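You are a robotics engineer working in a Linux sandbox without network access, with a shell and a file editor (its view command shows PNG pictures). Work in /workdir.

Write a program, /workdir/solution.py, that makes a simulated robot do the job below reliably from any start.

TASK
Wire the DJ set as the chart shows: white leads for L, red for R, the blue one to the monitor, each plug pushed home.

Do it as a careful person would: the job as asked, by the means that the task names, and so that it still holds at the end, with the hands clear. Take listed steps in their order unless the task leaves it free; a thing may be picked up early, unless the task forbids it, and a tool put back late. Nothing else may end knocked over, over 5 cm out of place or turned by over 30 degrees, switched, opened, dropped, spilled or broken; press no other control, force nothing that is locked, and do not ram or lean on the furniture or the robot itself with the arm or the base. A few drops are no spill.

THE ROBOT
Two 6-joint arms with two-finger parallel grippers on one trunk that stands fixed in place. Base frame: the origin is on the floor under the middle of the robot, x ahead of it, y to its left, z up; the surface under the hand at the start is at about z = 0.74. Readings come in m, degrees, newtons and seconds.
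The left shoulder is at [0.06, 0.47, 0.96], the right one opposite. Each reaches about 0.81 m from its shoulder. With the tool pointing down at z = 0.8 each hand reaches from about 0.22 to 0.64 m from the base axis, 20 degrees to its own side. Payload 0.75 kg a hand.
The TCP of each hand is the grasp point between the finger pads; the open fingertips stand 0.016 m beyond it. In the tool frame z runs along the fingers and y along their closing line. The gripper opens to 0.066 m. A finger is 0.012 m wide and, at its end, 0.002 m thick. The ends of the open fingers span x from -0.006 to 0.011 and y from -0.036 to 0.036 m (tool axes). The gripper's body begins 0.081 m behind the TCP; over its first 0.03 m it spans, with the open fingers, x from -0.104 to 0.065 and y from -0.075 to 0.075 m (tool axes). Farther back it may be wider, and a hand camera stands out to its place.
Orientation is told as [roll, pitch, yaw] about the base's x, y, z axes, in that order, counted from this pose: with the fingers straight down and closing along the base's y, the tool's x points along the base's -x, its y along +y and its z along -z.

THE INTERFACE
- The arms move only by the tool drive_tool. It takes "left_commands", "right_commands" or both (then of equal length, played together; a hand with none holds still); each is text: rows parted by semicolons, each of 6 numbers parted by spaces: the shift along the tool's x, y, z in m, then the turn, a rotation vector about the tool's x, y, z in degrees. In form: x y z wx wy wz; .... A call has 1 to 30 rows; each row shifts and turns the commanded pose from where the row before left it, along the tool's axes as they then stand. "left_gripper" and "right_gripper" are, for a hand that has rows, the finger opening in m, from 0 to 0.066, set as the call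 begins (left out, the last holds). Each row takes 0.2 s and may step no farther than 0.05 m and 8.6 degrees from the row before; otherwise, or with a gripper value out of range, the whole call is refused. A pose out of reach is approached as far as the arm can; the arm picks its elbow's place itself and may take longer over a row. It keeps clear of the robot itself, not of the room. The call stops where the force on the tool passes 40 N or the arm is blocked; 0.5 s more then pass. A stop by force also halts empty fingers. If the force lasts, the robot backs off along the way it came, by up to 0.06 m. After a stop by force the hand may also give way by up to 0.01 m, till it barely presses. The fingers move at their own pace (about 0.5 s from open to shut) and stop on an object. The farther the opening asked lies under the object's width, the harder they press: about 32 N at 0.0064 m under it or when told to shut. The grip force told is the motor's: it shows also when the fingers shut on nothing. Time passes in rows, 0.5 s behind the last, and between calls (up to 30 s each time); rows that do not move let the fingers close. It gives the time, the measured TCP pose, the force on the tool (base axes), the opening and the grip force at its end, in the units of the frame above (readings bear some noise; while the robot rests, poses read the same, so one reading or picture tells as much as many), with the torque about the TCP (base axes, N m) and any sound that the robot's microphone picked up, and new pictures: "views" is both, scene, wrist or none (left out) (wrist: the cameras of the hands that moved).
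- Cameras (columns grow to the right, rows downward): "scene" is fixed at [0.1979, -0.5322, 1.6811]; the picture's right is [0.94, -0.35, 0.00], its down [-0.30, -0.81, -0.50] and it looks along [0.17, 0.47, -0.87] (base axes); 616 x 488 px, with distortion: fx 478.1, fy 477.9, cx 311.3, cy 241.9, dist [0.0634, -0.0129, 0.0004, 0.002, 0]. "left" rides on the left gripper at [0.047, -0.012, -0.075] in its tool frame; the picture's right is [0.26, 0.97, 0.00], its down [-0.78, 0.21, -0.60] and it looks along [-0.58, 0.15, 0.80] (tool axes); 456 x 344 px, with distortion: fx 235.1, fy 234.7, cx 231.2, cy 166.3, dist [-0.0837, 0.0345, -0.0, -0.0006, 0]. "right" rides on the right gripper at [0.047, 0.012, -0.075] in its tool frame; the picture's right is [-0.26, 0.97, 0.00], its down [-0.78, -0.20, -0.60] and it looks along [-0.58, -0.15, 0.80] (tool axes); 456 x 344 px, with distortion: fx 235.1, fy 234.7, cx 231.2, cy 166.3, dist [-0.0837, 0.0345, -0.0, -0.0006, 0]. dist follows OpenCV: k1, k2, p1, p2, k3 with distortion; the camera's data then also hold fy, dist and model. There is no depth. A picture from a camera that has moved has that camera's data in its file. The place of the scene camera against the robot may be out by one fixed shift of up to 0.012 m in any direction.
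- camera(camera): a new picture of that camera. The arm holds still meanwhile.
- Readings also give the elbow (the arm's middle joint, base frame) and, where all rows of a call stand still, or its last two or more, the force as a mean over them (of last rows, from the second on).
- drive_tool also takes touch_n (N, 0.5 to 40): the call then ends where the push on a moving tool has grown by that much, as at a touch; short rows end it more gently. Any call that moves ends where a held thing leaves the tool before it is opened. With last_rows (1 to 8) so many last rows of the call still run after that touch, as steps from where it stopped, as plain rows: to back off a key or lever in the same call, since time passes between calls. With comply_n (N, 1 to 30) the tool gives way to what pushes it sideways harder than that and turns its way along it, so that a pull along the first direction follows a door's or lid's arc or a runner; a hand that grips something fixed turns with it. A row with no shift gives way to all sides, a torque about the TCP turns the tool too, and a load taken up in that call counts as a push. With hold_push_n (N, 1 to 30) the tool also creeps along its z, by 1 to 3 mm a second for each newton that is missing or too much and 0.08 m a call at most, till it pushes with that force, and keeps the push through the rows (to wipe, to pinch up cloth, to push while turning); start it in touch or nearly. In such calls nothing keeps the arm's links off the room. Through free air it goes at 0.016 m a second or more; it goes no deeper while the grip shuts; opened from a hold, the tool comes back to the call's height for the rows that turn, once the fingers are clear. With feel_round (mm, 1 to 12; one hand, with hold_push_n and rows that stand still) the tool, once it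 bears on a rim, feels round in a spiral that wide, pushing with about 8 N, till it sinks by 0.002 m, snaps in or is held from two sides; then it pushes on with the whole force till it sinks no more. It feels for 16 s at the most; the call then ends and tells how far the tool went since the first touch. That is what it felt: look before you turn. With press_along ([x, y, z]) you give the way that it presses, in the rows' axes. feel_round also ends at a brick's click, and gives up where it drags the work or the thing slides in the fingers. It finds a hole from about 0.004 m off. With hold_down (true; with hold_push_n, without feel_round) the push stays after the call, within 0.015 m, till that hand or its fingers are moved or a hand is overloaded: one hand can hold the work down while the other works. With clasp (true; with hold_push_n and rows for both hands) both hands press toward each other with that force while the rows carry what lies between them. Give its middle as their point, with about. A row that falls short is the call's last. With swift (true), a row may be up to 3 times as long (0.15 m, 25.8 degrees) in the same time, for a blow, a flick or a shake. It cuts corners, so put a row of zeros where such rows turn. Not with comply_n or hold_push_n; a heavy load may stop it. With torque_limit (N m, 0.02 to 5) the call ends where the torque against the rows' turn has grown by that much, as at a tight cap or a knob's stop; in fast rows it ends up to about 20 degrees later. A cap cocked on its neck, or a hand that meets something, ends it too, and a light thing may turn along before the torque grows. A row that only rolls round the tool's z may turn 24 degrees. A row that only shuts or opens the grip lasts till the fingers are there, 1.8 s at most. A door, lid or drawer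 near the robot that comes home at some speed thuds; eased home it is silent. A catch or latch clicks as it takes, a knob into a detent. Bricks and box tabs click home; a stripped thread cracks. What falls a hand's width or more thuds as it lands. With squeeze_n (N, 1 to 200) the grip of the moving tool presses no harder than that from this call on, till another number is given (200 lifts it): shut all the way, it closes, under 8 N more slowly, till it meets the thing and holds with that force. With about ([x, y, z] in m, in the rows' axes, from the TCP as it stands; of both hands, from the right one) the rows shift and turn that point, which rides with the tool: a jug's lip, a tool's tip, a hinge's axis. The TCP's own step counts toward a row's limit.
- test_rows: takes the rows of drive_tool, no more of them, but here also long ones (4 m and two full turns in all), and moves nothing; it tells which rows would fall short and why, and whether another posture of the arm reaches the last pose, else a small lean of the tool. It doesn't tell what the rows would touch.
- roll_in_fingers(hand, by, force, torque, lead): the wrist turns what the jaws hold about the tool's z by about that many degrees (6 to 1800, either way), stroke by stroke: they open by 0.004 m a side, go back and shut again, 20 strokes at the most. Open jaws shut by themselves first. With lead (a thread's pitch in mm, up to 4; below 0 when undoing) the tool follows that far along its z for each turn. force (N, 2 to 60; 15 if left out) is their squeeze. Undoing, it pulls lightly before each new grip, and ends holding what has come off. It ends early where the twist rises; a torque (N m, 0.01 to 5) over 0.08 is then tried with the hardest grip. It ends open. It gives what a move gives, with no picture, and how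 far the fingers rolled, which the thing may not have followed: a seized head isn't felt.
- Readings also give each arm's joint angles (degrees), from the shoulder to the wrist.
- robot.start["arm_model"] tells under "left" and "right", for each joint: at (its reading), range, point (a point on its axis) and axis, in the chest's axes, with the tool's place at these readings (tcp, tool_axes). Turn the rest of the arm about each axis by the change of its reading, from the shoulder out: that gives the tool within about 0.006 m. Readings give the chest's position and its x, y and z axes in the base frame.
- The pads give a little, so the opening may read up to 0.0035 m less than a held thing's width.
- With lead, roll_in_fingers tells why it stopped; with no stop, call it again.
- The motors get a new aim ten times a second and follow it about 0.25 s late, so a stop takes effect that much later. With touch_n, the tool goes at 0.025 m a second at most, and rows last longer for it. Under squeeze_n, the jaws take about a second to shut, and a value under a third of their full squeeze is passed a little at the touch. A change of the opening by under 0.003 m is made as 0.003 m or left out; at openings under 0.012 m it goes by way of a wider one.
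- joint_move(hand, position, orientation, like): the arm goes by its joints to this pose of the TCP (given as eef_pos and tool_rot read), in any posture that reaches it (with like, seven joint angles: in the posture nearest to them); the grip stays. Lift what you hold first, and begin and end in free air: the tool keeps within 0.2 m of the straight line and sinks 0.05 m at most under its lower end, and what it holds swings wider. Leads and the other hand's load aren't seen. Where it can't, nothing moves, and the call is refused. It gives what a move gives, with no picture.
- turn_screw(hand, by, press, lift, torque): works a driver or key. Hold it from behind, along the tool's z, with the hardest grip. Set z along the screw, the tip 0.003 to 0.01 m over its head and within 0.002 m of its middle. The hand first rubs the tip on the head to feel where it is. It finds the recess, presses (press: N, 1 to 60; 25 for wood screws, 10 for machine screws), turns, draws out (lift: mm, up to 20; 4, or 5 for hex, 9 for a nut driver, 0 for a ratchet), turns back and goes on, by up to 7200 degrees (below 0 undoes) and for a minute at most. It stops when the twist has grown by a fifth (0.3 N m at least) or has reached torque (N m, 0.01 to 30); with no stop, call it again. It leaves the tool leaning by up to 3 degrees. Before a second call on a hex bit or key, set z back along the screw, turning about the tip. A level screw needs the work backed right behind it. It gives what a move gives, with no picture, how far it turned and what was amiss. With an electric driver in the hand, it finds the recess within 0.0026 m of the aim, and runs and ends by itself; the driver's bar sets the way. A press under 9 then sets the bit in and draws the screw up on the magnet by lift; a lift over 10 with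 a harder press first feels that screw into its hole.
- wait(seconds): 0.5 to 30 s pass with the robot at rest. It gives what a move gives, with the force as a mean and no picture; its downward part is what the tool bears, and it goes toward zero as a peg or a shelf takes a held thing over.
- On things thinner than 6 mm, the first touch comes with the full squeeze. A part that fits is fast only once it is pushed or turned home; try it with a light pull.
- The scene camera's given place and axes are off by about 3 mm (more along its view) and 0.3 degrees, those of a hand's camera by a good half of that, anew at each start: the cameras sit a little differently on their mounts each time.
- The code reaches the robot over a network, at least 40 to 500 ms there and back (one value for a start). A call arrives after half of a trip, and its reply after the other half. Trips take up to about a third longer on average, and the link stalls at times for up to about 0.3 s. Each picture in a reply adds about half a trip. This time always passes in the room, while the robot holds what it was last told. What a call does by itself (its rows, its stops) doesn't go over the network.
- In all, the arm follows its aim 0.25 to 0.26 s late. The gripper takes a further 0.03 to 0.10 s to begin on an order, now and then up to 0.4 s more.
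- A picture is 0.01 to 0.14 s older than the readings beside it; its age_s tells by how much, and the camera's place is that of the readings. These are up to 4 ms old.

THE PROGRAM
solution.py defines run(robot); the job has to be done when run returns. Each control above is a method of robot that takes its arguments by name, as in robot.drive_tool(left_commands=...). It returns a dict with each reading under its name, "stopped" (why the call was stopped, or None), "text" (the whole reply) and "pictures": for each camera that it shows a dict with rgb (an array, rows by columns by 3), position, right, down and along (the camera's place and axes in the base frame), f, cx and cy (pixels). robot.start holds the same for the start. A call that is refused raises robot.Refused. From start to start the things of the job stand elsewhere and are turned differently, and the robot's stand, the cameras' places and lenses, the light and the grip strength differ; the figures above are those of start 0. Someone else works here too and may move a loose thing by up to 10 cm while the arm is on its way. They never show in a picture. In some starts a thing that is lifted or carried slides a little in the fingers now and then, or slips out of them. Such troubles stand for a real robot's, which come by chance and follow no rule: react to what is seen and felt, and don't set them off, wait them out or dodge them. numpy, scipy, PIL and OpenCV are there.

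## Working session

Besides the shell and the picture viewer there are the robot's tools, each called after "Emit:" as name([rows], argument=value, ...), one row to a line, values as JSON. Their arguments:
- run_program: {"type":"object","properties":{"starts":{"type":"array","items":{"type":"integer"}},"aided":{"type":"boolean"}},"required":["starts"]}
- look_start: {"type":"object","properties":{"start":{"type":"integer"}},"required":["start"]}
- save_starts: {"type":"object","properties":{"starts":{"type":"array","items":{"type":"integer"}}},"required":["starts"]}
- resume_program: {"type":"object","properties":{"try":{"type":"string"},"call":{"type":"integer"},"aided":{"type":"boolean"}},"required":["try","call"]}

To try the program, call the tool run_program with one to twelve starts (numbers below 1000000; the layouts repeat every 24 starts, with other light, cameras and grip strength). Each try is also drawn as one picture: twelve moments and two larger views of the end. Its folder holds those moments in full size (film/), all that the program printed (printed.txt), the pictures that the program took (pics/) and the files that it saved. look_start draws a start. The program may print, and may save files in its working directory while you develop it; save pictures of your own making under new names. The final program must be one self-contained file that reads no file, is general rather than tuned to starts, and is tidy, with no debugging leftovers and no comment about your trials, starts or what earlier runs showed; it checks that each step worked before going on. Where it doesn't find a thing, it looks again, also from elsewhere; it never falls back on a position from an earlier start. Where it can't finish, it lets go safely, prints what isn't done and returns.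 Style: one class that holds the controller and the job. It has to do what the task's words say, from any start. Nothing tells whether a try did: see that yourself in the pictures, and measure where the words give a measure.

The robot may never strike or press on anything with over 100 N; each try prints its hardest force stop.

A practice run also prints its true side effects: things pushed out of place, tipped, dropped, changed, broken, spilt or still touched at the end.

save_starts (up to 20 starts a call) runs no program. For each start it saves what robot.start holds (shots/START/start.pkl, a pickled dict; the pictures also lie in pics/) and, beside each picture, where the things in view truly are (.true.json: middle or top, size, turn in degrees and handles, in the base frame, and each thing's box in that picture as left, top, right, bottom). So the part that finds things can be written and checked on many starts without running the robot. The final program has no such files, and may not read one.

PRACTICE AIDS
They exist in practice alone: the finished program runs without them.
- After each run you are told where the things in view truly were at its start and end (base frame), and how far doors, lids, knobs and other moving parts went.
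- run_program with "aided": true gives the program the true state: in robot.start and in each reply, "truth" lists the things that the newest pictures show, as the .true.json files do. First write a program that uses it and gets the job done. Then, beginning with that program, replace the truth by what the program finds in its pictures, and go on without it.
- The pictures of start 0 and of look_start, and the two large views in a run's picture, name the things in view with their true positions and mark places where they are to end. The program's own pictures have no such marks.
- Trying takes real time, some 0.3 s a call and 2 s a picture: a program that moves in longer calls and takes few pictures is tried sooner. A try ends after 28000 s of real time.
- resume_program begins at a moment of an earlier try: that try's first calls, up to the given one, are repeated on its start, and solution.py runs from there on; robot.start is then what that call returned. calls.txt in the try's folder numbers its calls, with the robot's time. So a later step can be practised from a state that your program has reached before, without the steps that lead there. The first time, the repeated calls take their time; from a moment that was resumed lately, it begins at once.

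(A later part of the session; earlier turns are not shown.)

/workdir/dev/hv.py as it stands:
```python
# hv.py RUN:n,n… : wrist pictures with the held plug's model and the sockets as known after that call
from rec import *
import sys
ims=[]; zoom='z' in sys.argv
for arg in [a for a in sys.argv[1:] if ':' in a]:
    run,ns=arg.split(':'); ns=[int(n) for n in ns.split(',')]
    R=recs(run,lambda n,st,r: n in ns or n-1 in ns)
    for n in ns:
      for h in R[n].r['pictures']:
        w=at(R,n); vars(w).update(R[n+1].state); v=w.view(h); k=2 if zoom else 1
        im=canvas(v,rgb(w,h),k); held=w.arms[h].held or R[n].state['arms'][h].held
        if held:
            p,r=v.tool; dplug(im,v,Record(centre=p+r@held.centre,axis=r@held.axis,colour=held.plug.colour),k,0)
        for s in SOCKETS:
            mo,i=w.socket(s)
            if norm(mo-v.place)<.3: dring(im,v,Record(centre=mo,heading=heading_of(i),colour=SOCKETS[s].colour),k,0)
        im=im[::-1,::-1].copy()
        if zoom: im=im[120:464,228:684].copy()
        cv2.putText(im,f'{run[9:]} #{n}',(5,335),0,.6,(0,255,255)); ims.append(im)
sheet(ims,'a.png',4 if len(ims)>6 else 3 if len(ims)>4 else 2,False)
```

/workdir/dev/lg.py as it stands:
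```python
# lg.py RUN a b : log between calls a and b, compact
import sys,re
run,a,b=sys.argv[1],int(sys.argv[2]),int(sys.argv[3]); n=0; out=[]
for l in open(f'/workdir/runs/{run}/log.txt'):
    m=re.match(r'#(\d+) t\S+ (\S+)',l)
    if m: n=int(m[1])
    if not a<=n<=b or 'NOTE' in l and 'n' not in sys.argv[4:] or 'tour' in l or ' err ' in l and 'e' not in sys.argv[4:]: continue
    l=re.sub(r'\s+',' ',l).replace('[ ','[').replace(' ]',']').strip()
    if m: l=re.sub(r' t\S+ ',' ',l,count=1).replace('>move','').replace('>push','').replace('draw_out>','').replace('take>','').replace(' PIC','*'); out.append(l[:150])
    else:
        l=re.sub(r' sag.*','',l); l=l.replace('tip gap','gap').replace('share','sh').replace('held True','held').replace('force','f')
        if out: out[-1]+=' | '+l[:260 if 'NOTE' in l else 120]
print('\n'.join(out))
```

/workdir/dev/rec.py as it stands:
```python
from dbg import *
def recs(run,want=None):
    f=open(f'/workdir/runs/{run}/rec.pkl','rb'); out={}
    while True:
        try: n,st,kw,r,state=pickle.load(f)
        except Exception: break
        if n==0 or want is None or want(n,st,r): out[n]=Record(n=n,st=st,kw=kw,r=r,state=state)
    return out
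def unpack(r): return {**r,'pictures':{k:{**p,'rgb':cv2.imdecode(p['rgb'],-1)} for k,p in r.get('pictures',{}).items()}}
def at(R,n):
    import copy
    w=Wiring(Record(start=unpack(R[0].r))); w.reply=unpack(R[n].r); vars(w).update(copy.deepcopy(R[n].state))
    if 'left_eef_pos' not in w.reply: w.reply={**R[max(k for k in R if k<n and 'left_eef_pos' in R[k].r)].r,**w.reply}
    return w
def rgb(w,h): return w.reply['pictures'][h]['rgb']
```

View /workdir/v/a.png

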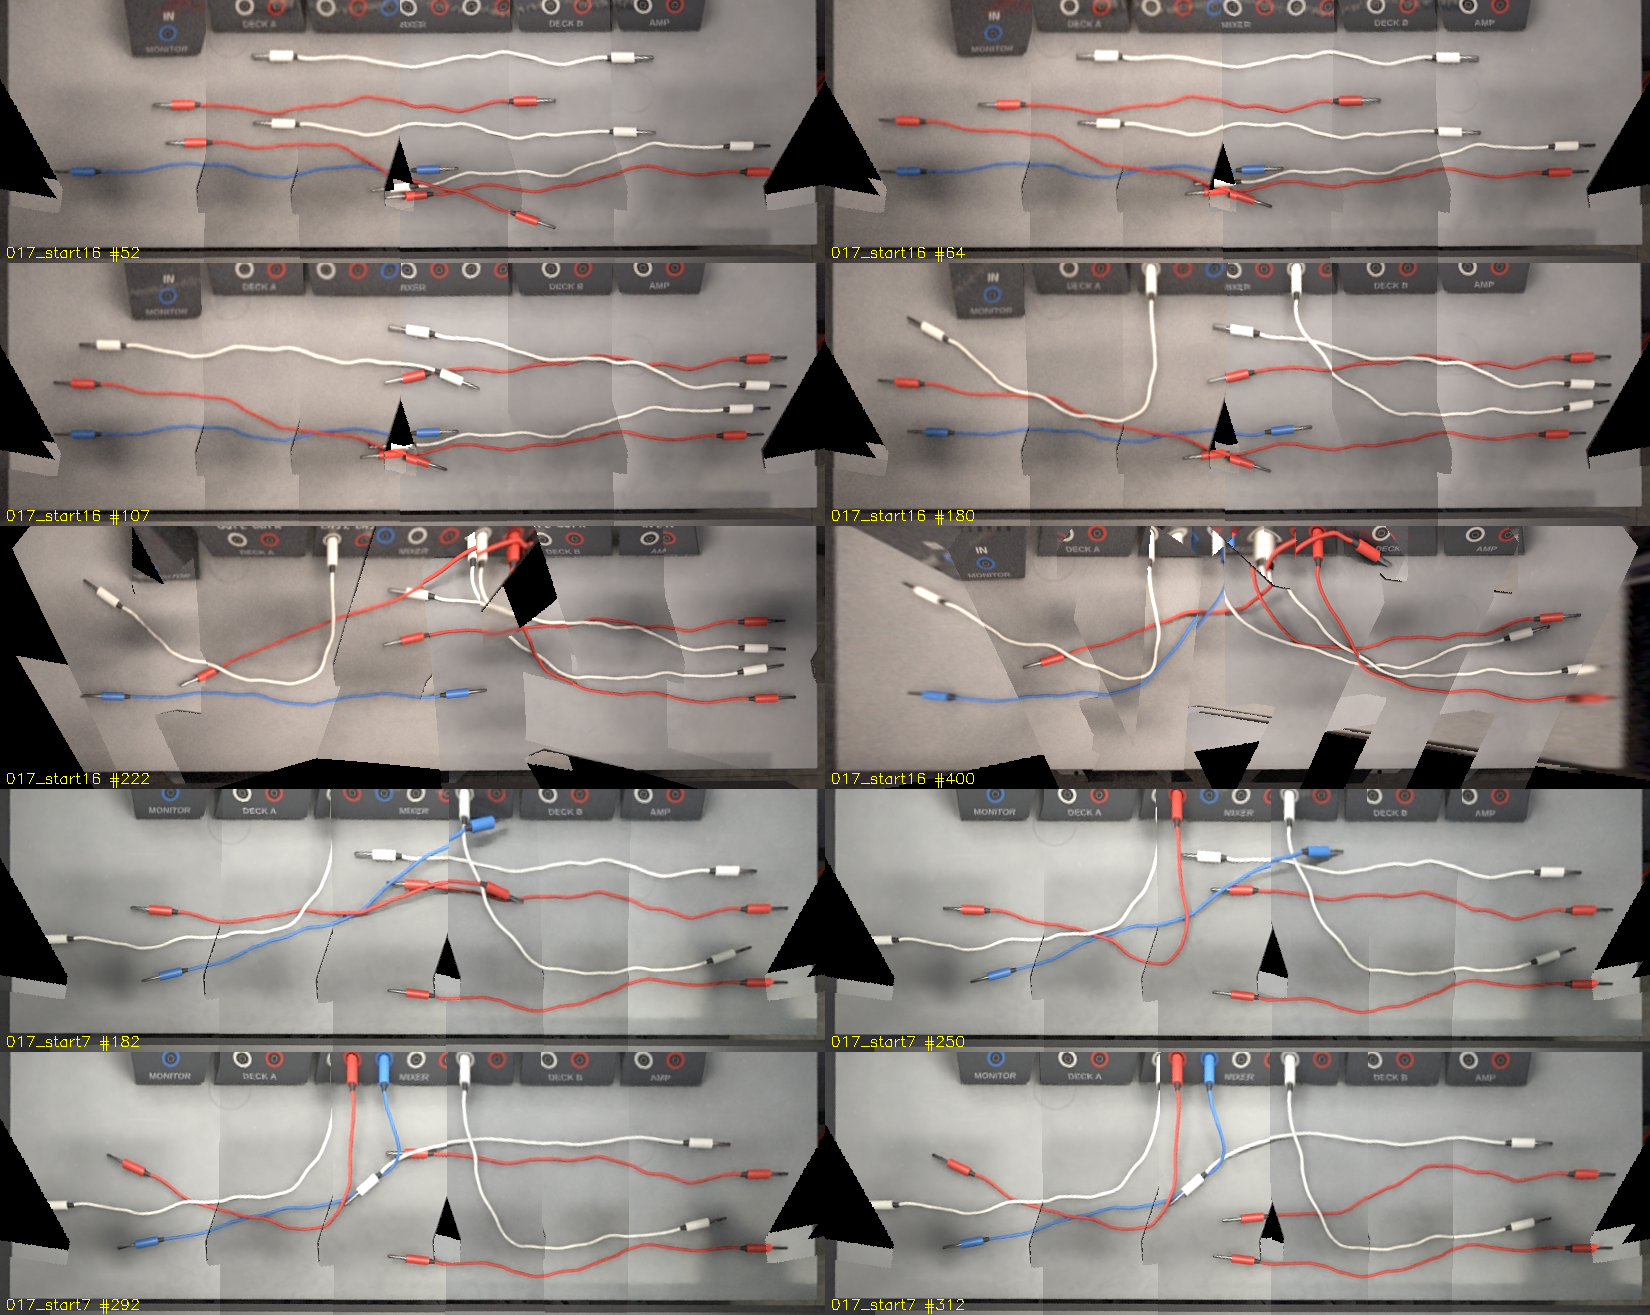

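```bash
cd /workdir/dev; python3 lg.py 017_start7 327 366 | cut -c1-210; OMP_NUM_THREADS=1 python3 hv.py 017_start7:323,338,342,343,355,356 1
```

```text
#327 enter>feel l[476.8 72.5 794.9] F[-7 6 0] o12.6
#328 enter l[477.7 72. 794.9] F[-10 9 2] o12.6 | gap -2.2 miss [0. -0.2 -1.7] f 0
#329 enter l[482.5 72.7 795.7] F[-8 5 0] o12.6 | gap -7.1 miss [0. 0.5 -0.8] f 4
#330 enter l[486.4 72.6 795.7] F[-11 6 1] o12.6 | gap -11.0 miss [0. 0.4 -0.8] f 4
#331 enter l[487.8 72. 795.6] F[-17 10 3] o12.6 | gap -12.4 miss [0. -0. -1.2] f 4
#332 enter l[490.9 72.8 795.4] F[-15 5 0] o12.6 | gap -15.5 miss [0. 0.3 -1.4] f 8 | gap -15.5 miss [0. 0.3 -1.4] -> True
#333 push_home l[492.1 72.4 795.5] F[-18 10 4] o12.6 | gap -16.7 miss [0. 0.4 -1.4] f 4
#334 push_home l[493.2 72.3 795.1] F[-17 4 3] o12.6 | gap -17.8 miss [0. 0.2 -1.8] f 8
#335 push_home l[494.8 72.1 795.2] F[-24 9 2] o12.6 | gap -19.4 miss [0. 0.2 -1.8] f 12
#336 push_home l[495.1 72. 795.2] F[-26 9 4] o12.6 | gap -19.7 miss [0. -0. -1.9] f 12
#337 push_home l[495.8 71.8 795.4] F[-30 9 4] o12.6 | gap -20.4 miss [0. -0.2 -1.8] f 16
#338 push_home l[495.9 71.6 795.3] F[-33 8 4] o12.6 | gap -20.5 miss [0. -0.3 -1.9] f 20
#339 push_home l[496.1 71.5 795.2] F[-34 7 3] o12.6 | gap -20.6 miss [0. -0.4 -2.1] f 24
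#340 push_home l[496.3 71.4 795.2] F[-33 4 5] o12.6 | gap -20.9 miss [0. -0.5 -2.] f 28
#341 push_home l[497. 71.3 795.1] F[-36 7 2] o12.6 | gap -21.6 miss [0. -0.5 -2.] f 32
#342 push_home>ease_off l[497. 72.3 795.3] F[-6 5 4] o12.6* | held [3.8 0.4 9.8] tilt 24.1 yaw 0.2 tip [-39.4 0.6 29.1] sh 0.66 | gap -19.9 miss [0. 0.3 1.] -> None
#343 release>grip l[495.2 71.4 794.8] F[-1 -2 0] o20.8
#344 release l[475.2 71.5 899.2] F[1 0 -3] o25.6 | == RESULT MAIN L in device [525.7 68.6 785.1]
#345 check>travel l[466.1 73.5 839.9] F[0 -2 2] o49.6* | == INSPECT MAIN L in gap -19.9
#346 check l[470. 73.3 828.1] F[-6 6 2] o23.5
#347 check>feel l[468.2 72.7 798.4] F[-3 2 4] o23.5
#348 check>grip l[467.4 72.8 796.6] F[0 0 6] o6.1
#349 check l[467.5 72.6 796.7] F[-11 10 5] o6.1 | gap -18.3 miss [0. -0.2 -1.] f 0
#350 check l[467.6 72.5 796.6] F[-15 9 4] o6.1 | gap -18.4 miss [0. -0.2 -1.4] f 4
#351 check l[467.7 72.4 796.5] F[-18 7 6] o6.1 | gap -18.5 miss [0. -0.2 -1.6] f 8
#352 check l[467.8 72.4 796.5] F[-19 3 6] o6.1 | gap -18.6 miss [0. 0.1 -1.8] f 12
#353 check l[467.9 72.3 796.4] F[-26 7 4] o6.1 | gap -18.7 miss [0. 0.2 -1.9] f 16
#354 check l[468. 72.2 796.2] F[-32 6 4] o6.1 | gap -18.7 miss [0. 0.3 -2.4] f 20
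#355 check l[468.3 72. 796.1] F[-34 7 4] o6.1 | gap -19.0 miss [0. 0.2 -2.5] f 24
#356 check l[468.5 71.9 796.1] F[-36 6 4] o6.1 | gap -19.2 miss [0. 0.3 -2.5] f 28
#357 check>ease_off l[468.3 72.5 796.4] F[-4 4 3] o6.1
#358 check>release>grip l[468.4 72.2 796.4] F[2 -2 0] o26.0
#359 check>release l[445.2 72.4 895.6] F[0 0 -3] o26.0
#360 check>travel l[464.8 75. 834.5] F[2 -2 2] o50.2* | == INSPECT MAIN L in gap -19.3
#361 check l[468.6 72.4 826.2] F[-5 6 0] o24.1
#362 check>feel l[468.7 73.4 798.1] F[1 0 4] o24.1
#363 check>grip l[469. 72.8 797.5] F[0 -1 10] o6.3
#364 check l[469. 72.6 797.7] F[-9 10 4] o6.3 | gap -19.4 miss [0. 0.1 0.3] f 0
#365 check l[469.2 72.5 797.6] F[-14 10 4] o6.3 | gap -19.5 miss [0. 0. -0.1] f 4
#366 check l[469.3 72.4 797.5] F[-20 10 5] o6.3 | gap -19.6 miss [0. -0. -0.4] f 8
```

View /workdir/v/a.png

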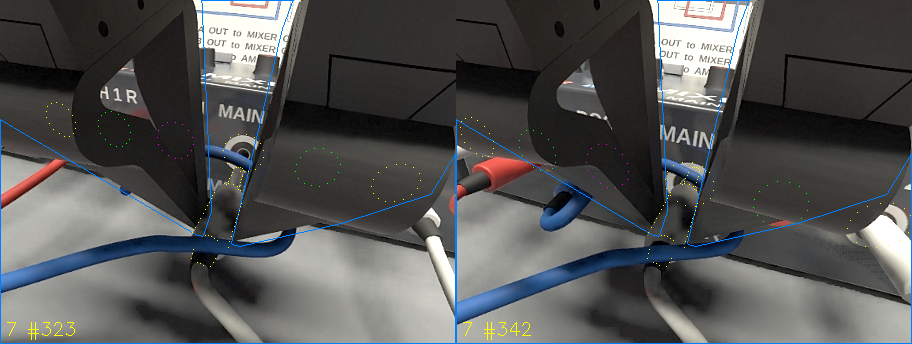

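```bash
cd /workdir/src; wc -l *.py; cat 00_head.py 10_motion.py 15_space.py
```

```text
  161 00_head.py
  201 10_motion.py
   96 15_space.py
  321 20_vision.py
  111 30_calib.py
  174 40_track.py
  211 50_pick.py
  201 60_insert.py
  175 70_job.py
 1651 total
"""Wire a DJ set: seven leads, fourteen plugs, two arms.

The hand cameras find the sockets and the plugs and calibrate the arms on them.  First each lead
is drawn out to the side of its outer device, which shows its other plug and leaves that before
the mixer.  Then the mixer's plugs go in, and last the outer ones, so that no loop falls on a loose
plug.  Each plug is measured in the fingers, lined up by sight and pushed until it snaps home.
Lengths are in m, forces in N, angles in radians unless a name says degrees.
"""
import itertools
from types import SimpleNamespace as Record

import cv2
import numpy as np
from scipy.linalg import block_diag
from scipy.optimize import linear_sum_assignment
from scipy.spatial import ConvexHull
from scipy.spatial.transform import Rotation

SIDES = ("left", "right")
OUTWARD = {"left": 1, "right": -1}
OTHER = {"left": "right", "right": "left"}
COLOURS = ("white", "red", "blue")
BRIGHT, SEEN = 3, 4  # Picture layers after those of the three colours.
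X, Y, Z = np.eye(3)
DEG = np.pi / 180
FINGERS_DOWN = np.diag([-1.0, 1.0, -1.0])

TABLE, TABLE_HALF = 0.74, 0.65
PLATFORM_EDGE, PLATFORM_TOP = 0.185, 0.837  # The plate that carries the arms.
SOCKET_HEIGHT = 0.785
RING_INNER, RING_OUTER = 0.0085, 0.01255
# Places along the row count from the mixer's middle to the left; loose devices may stand askew.
DEVICES = {name: Record(along=along, half=half, top=top, loose=loose) for name, along, half, top, loose in (
    ("monitor", 0.388, 0.055, 0.915, True),
    ("deck A", 0.245, 0.075, 0.826, False),
    ("mixer", 0.0, 0.16, 0.826, False),
    ("deck B", -0.245, 0.075, 0.826, False),
    ("amp", -0.3955, 0.065, 0.826, True))}
SOCKETS = {name: Record(colour=colour, device=device, along=along) for name, colour, device, along in (
    ("MONITOR IN", "blue", "monitor", 0.388),
    ("DECK A OUT L", "white", "deck A", 0.2675),
    ("DECK A OUT R", "red", "deck A", 0.2225),
    ("CH 1 L", "white", "mixer", 0.135),
    ("CH 1 R", "red", "mixer", 0.09),
    ("BOOTH", "blue", "mixer", 0.045),
    ("MAIN L", "white", "mixer", 0.0),
    ("MAIN R", "red", "mixer", -0.045),
    ("CH 2 L", "white", "mixer", -0.09),
    ("CH 2 R", "red", "mixer", -0.135),
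    ("DECK B OUT L", "white", "deck B", -0.2225),
    ("DECK B OUT R", "red", "deck B", -0.2675),
    ("AMP IN L", "white", "amp", -0.373),
    ("AMP IN R", "red", "amp", -0.418))}
# The chart: each lead's outer socket and its socket on the mixer.
CHART = (("DECK A OUT L", "CH 1 L"), ("DECK A OUT R", "CH 1 R"),
         ("DECK B OUT L", "CH 2 L"), ("DECK B OUT R", "CH 2 R"),
         ("AMP IN L", "MAIN L"), ("AMP IN R", "MAIN R"), ("MONITOR IN", "BOOTH"))
MATE = {**dict(CHART), **{inner: outer for outer, inner in CHART}}
FARTHER = {"amp": 1, "deck B": -1}  # Which of the leads of a colour a device gets, from the robot.

# A plug along its axis, from the middle of its coloured body toward the tip.
CONE_END, BODY_HALF, PIN_TIP = -0.0285, 0.0178, 0.0473
BODY_RADIUS, PIN_RADIUS, CORD_RADIUS = 0.0067, 0.0031, 0.0025
HOME = BODY_HALF - PIN_TIP  # The gap between tip and face when the plug is home.
LEAD_LENGTH, LEAD_SPAN = 0.565, 0.547  # Between the bodies of a taut lead, and of one lying loose.
HALO = {"white": 0.002, "red": 0.0007, "blue": 0.0004}  # How much nearer than it is a held plug looks.
GRIP_AT, SHOVE_AT = -0.005, -0.029  # Where the pads hold the body, and where they lie behind it.

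# Corners of the finger at positive y, from its pad's plane, and the pad's middle, in tool axes.
FINGER = np.array([[10, 0, 17], [10, 3, 17], [-1, 0, 16], [-1, 3, 16], [21, 7, -36], [20, 23, -34],
                   [27, 12, -55], [27, 24, -55], [-32, 9, -55], [-32, 24, -55],
                   [8, 5, -62], [18, 10, -70], [18, 24, -70], [-36, 10, -78], [-36, 24, -78]]) / 1000
PAD = np.array([0.0045, 0.0, 0.011])
# Corners at positive y of the hand's rail, bracket, camera and wrist, in mm.
HAND_PARTS = (
    [(x, y, z) for x, y in ((-24, 76), (24, 76), (-38, 40), (34, 40)) for z in (-81, -112)],
    [(-104, 24, -95), (-62, 24, -112), (-72, 24, -140), (-114, 24, -123)],
    [(x, 25, z) for x in (36, 65) for z in (-66, -97)],
    [(x, 35, z) for x in (-35, 35) for z in (-112, -230)])

# Joints from the shoulder out: stiffness (N m / rad), play from friction, sag, limits.
STIFFNESS = np.array([2.1, 4.5, 5.7, 2.0, 3.4, 2.0]) / DEG
PLAY = np.array([0.17, 0.95, 0.5, 0.25, 0.25, 0.22]) * DEG
SAG = np.array([0.0, -0.8, -0.2, 0.0, 0.0, 0.0]) * DEG
LOWEST = np.array([-110, -90, 34, -130, 10, -172]) * DEG
HIGHEST = np.array([110, 69, 170, 130, 125, 172]) * DEG

# Poses of the left hand for looking (x, y, z, heading and tilt in degrees); the right one mirrors them.
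CALIBRATION_TOUR = ((0.33, 0.12, 0.92, 0, 20), (0.36, 0.17, 0.9, 40, 20), (0.35, 0.25, 0.92, -70, 15),
                    (0.33, 0.28, 0.92, 0, 15), (0.33, 0.44, 0.95, 0, 5), (0.33, 0.33, 0.92, 80, 15))
SURVEYS = (((0.23, 0.42, 1.0, 0, -18), (0.23, 0.26, 1.0, 0, -18), (0.23, 0.1, 1.0, 0, -18)),
           ((0.33, 0.5, 0.98, 0, -22), (0.33, 0.34, 0.98, 0, -22), (0.33, 0.18, 0.98, 0, -22),
            (0.3, 0.04, 0.98, -20, -15)),
           ((0.33, 0.45, 0.96, -80, -10), (0.35, 0.3, 0.94, -80, -5), (0.33, 0.15, 0.94, -80, 0),
            (0.3, 0.12, 0.94, 70, -5)))


def unit(v):
    return v / np.linalg.norm(v, axis=-1, keepdims=True)


def norm(v):
    return np.linalg.norm(v, axis=-1)


def turn(vector):
    """The rotation matrix of a rotation vector."""
    return cv2.Rodrigues(np.asarray(vector, float))[0]


def turn_of(matrix):
    """The rotation vector of a rotation matrix."""
    return Rotation.from_matrix(matrix).as_rotvec()


def level(heading):
    """The level unit vector with this heading."""
    return np.array([np.cos(heading), np.sin(heading), 0.0])


def heading_of(v):
    return np.arctan2(v[1], v[0])


def attitude(heading, tilt, roll=0.0):
    """Tool axes over a level plug: fingers tilted toward its tip, then rolled round it."""
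    return turn(Z * heading) @ turn(X * roll) @ turn(-Y * tilt) @ FINGERS_DOWN


def lattice(xs, ys, zs):
    return np.stack(np.meshgrid(xs, ys, zs, indexing="ij"), -1)


def wireframe(corners):
    """Points along the edges of the convex hull of these corners."""
    edges = {pair for face in ConvexHull(corners).simplices for pair in itertools.combinations(sorted(face), 2)}
    return np.vstack([np.linspace(corners[a], corners[b], int(norm(corners[a] - corners[b]) / 0.008) + 2)
                      for a, b in sorted(edges)])


class Wiring:
    """The controller of both arms and the job."""

    def __init__(self, robot):
        self.robot = robot
        self.reply = robot.start
        self.arms = {side: self.build_arm(side) for side in SIDES}
        for side in SIDES:
            self.arms[side].command = self.joints(side)
        self.finger_shape = wireframe(FINGER)
        self.hand_shape = np.vstack([wireframe(np.vstack([part, np.multiply(part, [1, -1, 1])]) / 1000)
                                     for part in HAND_PARTS])
        self.devices = {}
        self.state = dict.fromkeys(SOCKETS, "empty")  # Then "in", "home" and at last "checked".
        self.checks = dict.fromkeys(SOCKETS, 0)
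        self.plugs = {name: Record(socket=name, colour=socket.colour, centre=None, axis=None, seen=False, sought=False,
                                   laid=False, tries=0, balks=0, misgrips=0, tugs=0, shifts=0)
                      for name, socket in SOCKETS.items()}
        self.overview = []
        self.snapped = False

    # ---- Kinematics ----

    def build_arm(self, side):
        model = self.robot.start["arm_model"][side]
        used = [0, 1, 3, 4, 5, 6]
        chest = np.array(self.robot.start["chest position"])
        q = np.radians(model["at"])[used]
        points, axes = np.array(model["point"])[used] + chest, np.array(model["axis"])[used]
        shoulder, elbow, wrist = points[1], points[2], points[4]
        tool = Rotation.from_matrix(np.array(model["tool_axes"]).T).as_matrix()
        signs = np.sign([axes[0, 2], 1, 1, axes[3] @ (wrist - elbow), 1, axes[5] @ tool[:, 2]])
        frames = self.frames(q * signs)
        picture = self.robot.start["pictures"][side]
        place, rotation = self.read_pose(side)
        camera = rotation.T @ np.column_stack([picture[k] for k in ("right", "down", "along")])
        return Record(
            signs=signs, shoulder=shoulder, upper=frames[1].T @ (elbow - shoulder),
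            fore=norm(wrist - elbow), hand=tool.T @ (model["tcp"] + chest - wrist),
            flange=frames[5].T @ tool,
            mount=(rotation.T @ (picture["position"] - place), Rotation.from_matrix(camera).as_matrix()),
            offset=np.zeros(6), mount_shift=np.zeros(3), mount_turn=np.zeros(3),
            sag=SAG.copy(), play=PLAY.copy(), command=None, adrift=True, opening=0.066, held=None)

    @staticmethod
    def frames(a):
        """The axes of the links for the signed joint angles a."""
        steps = (Z * a[0], Y * a[1], Y * (a[2] - np.pi / 2), X * a[3], Y * a[4], X * a[5])
        return list(itertools.accumulate(map(turn, steps), np.matmul))

    def forward(self, side, q, jacobian=False):
        arm = self.arms[side]
        f = self.frames(q * arm.signs)
        elbow = arm.shoulder + f[1] @ arm.upper
        wrist = elbow + f[2][:, 0] * arm.fore
        rotation = f[5] @ arm.flange
        place = wrist + rotation @ arm.hand
        if not jacobian:
            return place, rotation
        axes = np.array([m[:, k] for m, k in zip(f, (2, 1, 1, 0, 1, 0))]) * arm.signs[:, None]
        pivots = np.array([arm.shoulder, arm.shoulder, elbow, wrist, wrist, wrist])
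        return np.vstack([np.cross(axes, place - pivots).T, axes.T])

    def inverse(self, side, place, rotation, near=None):
        """Joint angles for a pose, in the posture nearest to near; short of it if out of reach."""
        arm = self.arms[side]
        reach = place - rotation @ arm.hand - arm.shoulder
        upper, span = norm(arm.upper), norm(reach)
        bend = np.arccos(np.clip((span**2 - upper**2 - arm.fore**2) / (2 * upper * arm.fore), -1, 1))
        lean = (np.arctan2(norm(reach[:2]), reach[2])
                - np.arctan2(arm.fore * np.sin(bend), upper + arm.fore * np.cos(bend)))
        kink = np.arctan2(arm.upper[0], arm.upper[2])
        base = [heading_of(reach), lean - kink, bend + kink]
        m = self.frames(base + [0, 0, 0])[2].T @ rotation @ arm.flange.T
        wrist = np.array([np.arctan2(m[1, 0], -m[2, 0]), np.arccos(np.clip(m[0, 0], -1, 1)),
                          np.arctan2(m[0, 1], m[0, 2])])
        q = np.r_[base, wrist] * arm.signs
        if near is None:
            return q
        flipped = q * [1, 1, 1, 1, -1, 1] + [0, 0, 0, np.pi, 0, np.pi]
        options = [near + (o - near + np.pi) % (2 * np.pi) - np.pi for o in (q, flipped)]
        return min(options, key=lambda o: norm(o - near))

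    def read_pose(self, side):
        rotation = Rotation.from_euler("xyz", self.reply[side + "_tool_rot"], degrees=True).as_matrix()
        return np.array(self.reply[side + "_eef_pos"]), rotation @ FINGERS_DOWN

    def joints(self, side):
        near = np.radians(self.reply[side + "_joint angles"])[[0, 1, 3, 4, 5, 6]]
        return self.inverse(side, *self.read_pose(side), near)

    def pose(self, side):
        """The calibrated pose of the tool."""
        return self.forward(side, self.joints(side) + self.arms[side].offset)

    def solve(self, side, place, rotation):
        """The joint readings at which the tool truly has this pose."""
        return self.inverse(side, np.asarray(place, float), rotation) - self.arms[side].offset

    def margin(self, side, place, rotation):
        """How far the joints stay from their limits and singular postures, in degrees."""
        q = self.solve(side, place, rotation)
        return np.minimum(q - LOWEST, HIGHEST - q).min() / DEG

    # ---- Motion ----

    def route(self, side, goals, step):
        """Joint readings along straight lines of the tool through the goal poses."""
        offset = self.arms[side].offset
        q, path = self.joints(side), []
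        for place, rotation in goals:
            goal, begin = self.solve(side, place, rotation), q
            start, end = self.forward(side, begin + offset)[0], self.forward(side, goal + offset)[0]
            count = int(max(norm(end - start) / step, np.abs(goal - begin).max() / (7 * DEG))) + 1
            for share in np.arange(1, count + 1) / count:
                q = begin + (goal - begin) * share
                for _ in range(3):
                    miss = start + (end - start) * share - self.forward(side, q + offset)[0]
                    lever = self.forward(side, q + offset, True)[:3, :3]
                    q = q + np.r_[np.linalg.solve(lever.T @ lever + 1e-4 * np.eye(3), lever.T @ miss), 0, 0, 0]
                path.append(q)
        return path

    def slack(self, side, q):
        """The joints' sag and play in a posture; those of the shoulder grow with the reach."""
        arm, (place, rotation) = self.arms[side], self.forward(side, q)
        load = np.eye(6)[1] * (norm((place - rotation @ arm.hand - arm.shoulder)[:2]) - 0.35)
        return arm.sag - 4.4 * DEG * load, arm.play + 1.85 * DEG * load

    def lead_ahead(self, side, path):
        """Commands that make the soft joints follow a path, and each joint's last direction."""
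        before = self.joints(side)
        sag, play = self.slack(side, before)
        lead = np.clip((self.arms[side].command - before - sag) / play, -1, 1)
        commands, run = [], np.zeros(6)
        for q in path:
            change = q - before
            run = np.where(run * change > 0, run + change, change)
            lead = np.clip(lead + change / (0.03 * DEG), -1, 1)
            sag, play = self.slack(side, q)
            commands.append(q + sag + play * lead)
            before = q
        return commands, run

    def rows(self, side, commands):
        """The commands as (row text, command) pairs, each within the limits of a row."""
        rows, last = [], self.arms[side].command
        place, rotation = self.forward(side, last)
        waiting = list(commands)
        while waiting:
            new_place, new_rotation = self.forward(side, waiting[0])
            shift, twist = rotation.T @ (new_place - place), turn_of(rotation.T @ new_rotation) / DEG
            if norm(shift) > 0.049 or norm(twist) > 8.4:
                waiting.insert(0, (last + waiting[0]) / 2)
                continue
            last, place, rotation = waiting.pop(0), new_place, new_rotation
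            rows.append((" ".join(f"{v:.6f}" for v in (*shift, *twist)), last))
        return rows

    def send(self, commands, opening=None, look=False, **options):
        """Play joint commands on one or both arms; True if nothing stopped them."""
        rows = {side: self.rows(side, c) for side, c in commands.items()}
        count = max(map(len, rows.values()))
        for side, own in rows.items():
            own += [("0 0 0 0 0 0", own[-1][1])] * (count - len(own))
            if opening is not None:
                self.arms[side].opening = options[side + "_gripper"] = opening
        for first in range(0, count, 30):
            parts = {side: own[first:first + 30] for side, own in rows.items()}
            texts = {side + "_commands": ";".join(text for text, _ in part) for side, part in parts.items()}
            if look and first + 30 >= count:
                options["views"] = "wrist"
            self.reply = self.robot.drive_tool(**texts, **options)
            self.snapped |= "snap" in str(self.reply.get("heard"))
            rebased = "measured one" in self.reply["text"]
            for side, part in parts.items():
                self.arms[side].command = self.joints(side) if rebased else part[-1][1]
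                self.arms[side].adrift |= rebased or bool(self.reply["stopped"])
            if self.reply["stopped"]:
                return False
        return True

    def move(self, goals, step=0.04, **options):
        """Move one or both tools through poses in free air, learning the joints' sag and play."""
        plans = {side: self.lead_ahead(side, self.route(side, poses, step)) for side, poses in goals.items()}
        arrived = self.send({side: plan[0] + plan[0][-1:] for side, plan in plans.items()}, **options)
        for side, (_, run) in plans.items():
            self.check_grip(side)
            if not arrived:
                raise RuntimeError(self.reply["stopped"])
            arm, q = self.arms[side], self.joints(side)
            (sag, play), sense = self.slack(side, q), np.sign(run) * (np.abs(run) > 0.25 * DEG)
            surprise = np.clip(arm.command - q - sag - play * sense, -0.6 * DEG, 0.6 * DEG) * np.abs(sense)
            surprise *= not arm.adrift
            arm.sag += 0.35 * surprise
            arm.play = np.clip(arm.play + 0.2 * surprise * sense, 0.4 * PLAY, 2.5 * PLAY)

    def feel(self, side, poses, step, **options):
        """Move a tool through poses where it may touch something."""
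        commands, _ = self.lead_ahead(side, self.route(side, poses, step))
        if not self.send({side: commands + commands[-1:]}, **options):
            raise RuntimeError(self.reply["stopped"])
        self.check_grip(side)

    def grip(self, side, opening, **options):
        self.send({side: [self.arms[side].command] * 3}, opening, **options)

    def check_grip(self, side):
        if self.arms[side].held and self.reply[side + "_opening"] < 0.004:
            raise RuntimeError("a plug slipped out of the %s hand" % side)

    def anchor(self, side):
        """Command the present pose outright, since rows only add to what was commanded before."""
        arm = self.arms[side]
        place, rotation = self.forward(side, arm.command)
        angles = Rotation.from_matrix(rotation @ FINGERS_DOWN).as_euler("xyz", degrees=True)
        self.reply = self.robot.joint_move(hand=side, position=place.tolist(), orientation=angles.tolist(),
                                           like=self.reply[side + "_joint angles"])
        arm.adrift = "measured one" in self.reply["text"]
        if arm.adrift:
            arm.command = self.joints(side)

    # ---- Free space ----

    def socket(self, name):
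        """The middle of a socket's mouth and the direction into it."""
        socket = SOCKETS[name]
        device = self.devices[socket.device]
        across = level(device.heading + np.pi / 2)
        return device.centre + across * (socket.along - DEVICES[socket.device].along), level(device.heading)

    def obstacles(self):
        """Boxes as origin, heading, low corner and high corner, with heights from the floor."""
        mixer = self.devices["mixer"].centre
        boxes = [(X * PLATFORM_EDGE, 0.0, (-1, -1, PLATFORM_TOP - 0.04), (0, 1, PLATFORM_TOP)),
                 (mixer, 0.0, (-1, TABLE_HALF, 0), (1, 1, 2)),
                 (mixer, 0.0, (0.04, -0.33, 0), (0.2, 0.33, 0.85))]
        for name, device in self.devices.items():
            half, top = DEVICES[name].half, DEVICES[name].top
            boxes.append((device.centre, device.heading, (0, -half, 0), (0.16, half, top)))
        for name in SOCKETS:
            if self.state[name] != "empty":
                mouth, inward = self.socket(name)
                boxes.append((mouth, heading_of(inward), (-0.05, -BODY_RADIUS, mouth[2] - BODY_RADIUS),
                              (0, BODY_RADIUS, mouth[2] + BODY_RADIUS)))
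        return [(origin * [1, 1, 0], turn(Z * heading), np.array(low), np.array(high))
                for origin, heading, low, high in boxes]

    def clearance(self, place, rotation, opening, boxes, load=()):
        """How near the hand and the points of its load come to the boxes, or its body to the table."""
        finger = self.finger_shape + Y * opening / 2
        points = place + np.vstack([self.hand_shape, finger, finger * [1, -1, 1], *load]) @ rotation.T
        nearest = min(points[:len(self.hand_shape), 2].min() - TABLE, 0.03)
        for origin, axes, low, high in boxes:
            middle = (place - origin) @ axes
            if norm(middle - np.clip(middle, low, high)) < 0.2:
                local = (points - origin) @ axes
                beyond = np.maximum(low - local, local - high)
                nearest = min(nearest, (norm(np.maximum(beyond, 0)) + np.minimum(beyond.max(axis=1), 0)).min())
        return nearest

    def easiest(self, side, options, opening):
        """Of options with a cost and poses, the one that leaves joints and hand most room.

        Its ease is at most 1, and below 0 if it can't be done.
        """
        boxes, best = self.obstacles(), None

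        def ease(option, room):
            return room - 2 if room < 0.33 else max(min(room, 1) - option.cost, 0.01 * room)

        for option in options:
            option.room = min(self.margin(side, *pose) for pose in option.poses) / 15
        for option in sorted(options, key=lambda o: -ease(o, o.room)):
            if best and ease(option, option.room) <= best.ease:
                break
            gap = min(self.clearance(*pose, opening, boxes) for pose in option.poses)
            option.side, option.ease = side, ease(option, min(option.room, gap / 0.011))
            if not best or option.ease > best.ease:
                best = option
        return best

    def way(self, side, place, rotation):
        """Poses that lead to this one by way of the lowest height at which nothing is near."""
        arm, boxes, start = self.arms[side], self.obstacles(), self.pose(side)
        load = [arm.held.centre + np.outer(np.linspace(CONE_END, PIN_TIP, 8), arm.held.axis)] if arm.held else []
        opening = 2 * BODY_RADIUS if arm.held else max(arm.opening, 0.04)
        needed = min(self.clearance(*pose, opening, boxes, load) for pose in (start, (place, rotation)))
        for height in np.arange(0.815, 1.02, 0.025):
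            poses = [(np.r_[p[:2], height], r) for p, r in (start, (place, rotation)) if p[2] < height]
            poses.append((place, rotation))
            if all(self.clearance(*self.forward(side, q + arm.offset), opening, boxes, load)
                   >= min(0.018, needed - 0.002) for q in self.route(side, poses, 0.025)):
                break
        return poses

    def station(self, side, x, y, z, heading, tilt):
        """A pose for looking; it shifts with the row of devices, the more the farther out it is."""
        face, middle, _ = self.devices["mixer"].centre if self.devices else np.zeros(3)
        return (np.array([x + 0.7 * max(face - 0.51, 0), y * (OUTWARD[side] + middle / 0.45), z]),
                attitude(heading * DEG * OUTWARD[side], tilt * DEG))

    def viewpoint(self, side, point, short):
        """A pose from which a hand's camera sees a point well, at least this much short of it."""
        shoulder = self.arms[side].shoulder * [1, 1, 0]
        away = point * [1, 1, 0] - shoulder
        reach = np.clip(norm(away) - short, 0.22, 0.47)
        tilt = np.clip(np.arctan2(norm(away) - reach + 0.03, 0.3) - 45 * DEG, -25 * DEG, 15 * DEG)
        return shoulder + unit(away) * reach + Z * 0.97, attitude(heading_of(away), tilt)

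    def travel(self, side, place, rotation, **options):
        """Bring a tool to a pose round all obstacles, with the other arm out of the way."""
        other = OTHER[side]
        rest = self.station(other, *SURVEYS[0][0])
        if norm(self.pose(other)[0] - rest[0]) > 0.03:
            self.move({other: self.way(other, *rest)})
        self.move({side: self.way(side, place, rotation)}, 0.028 if self.arms[side].held else 0.04, **options)
```

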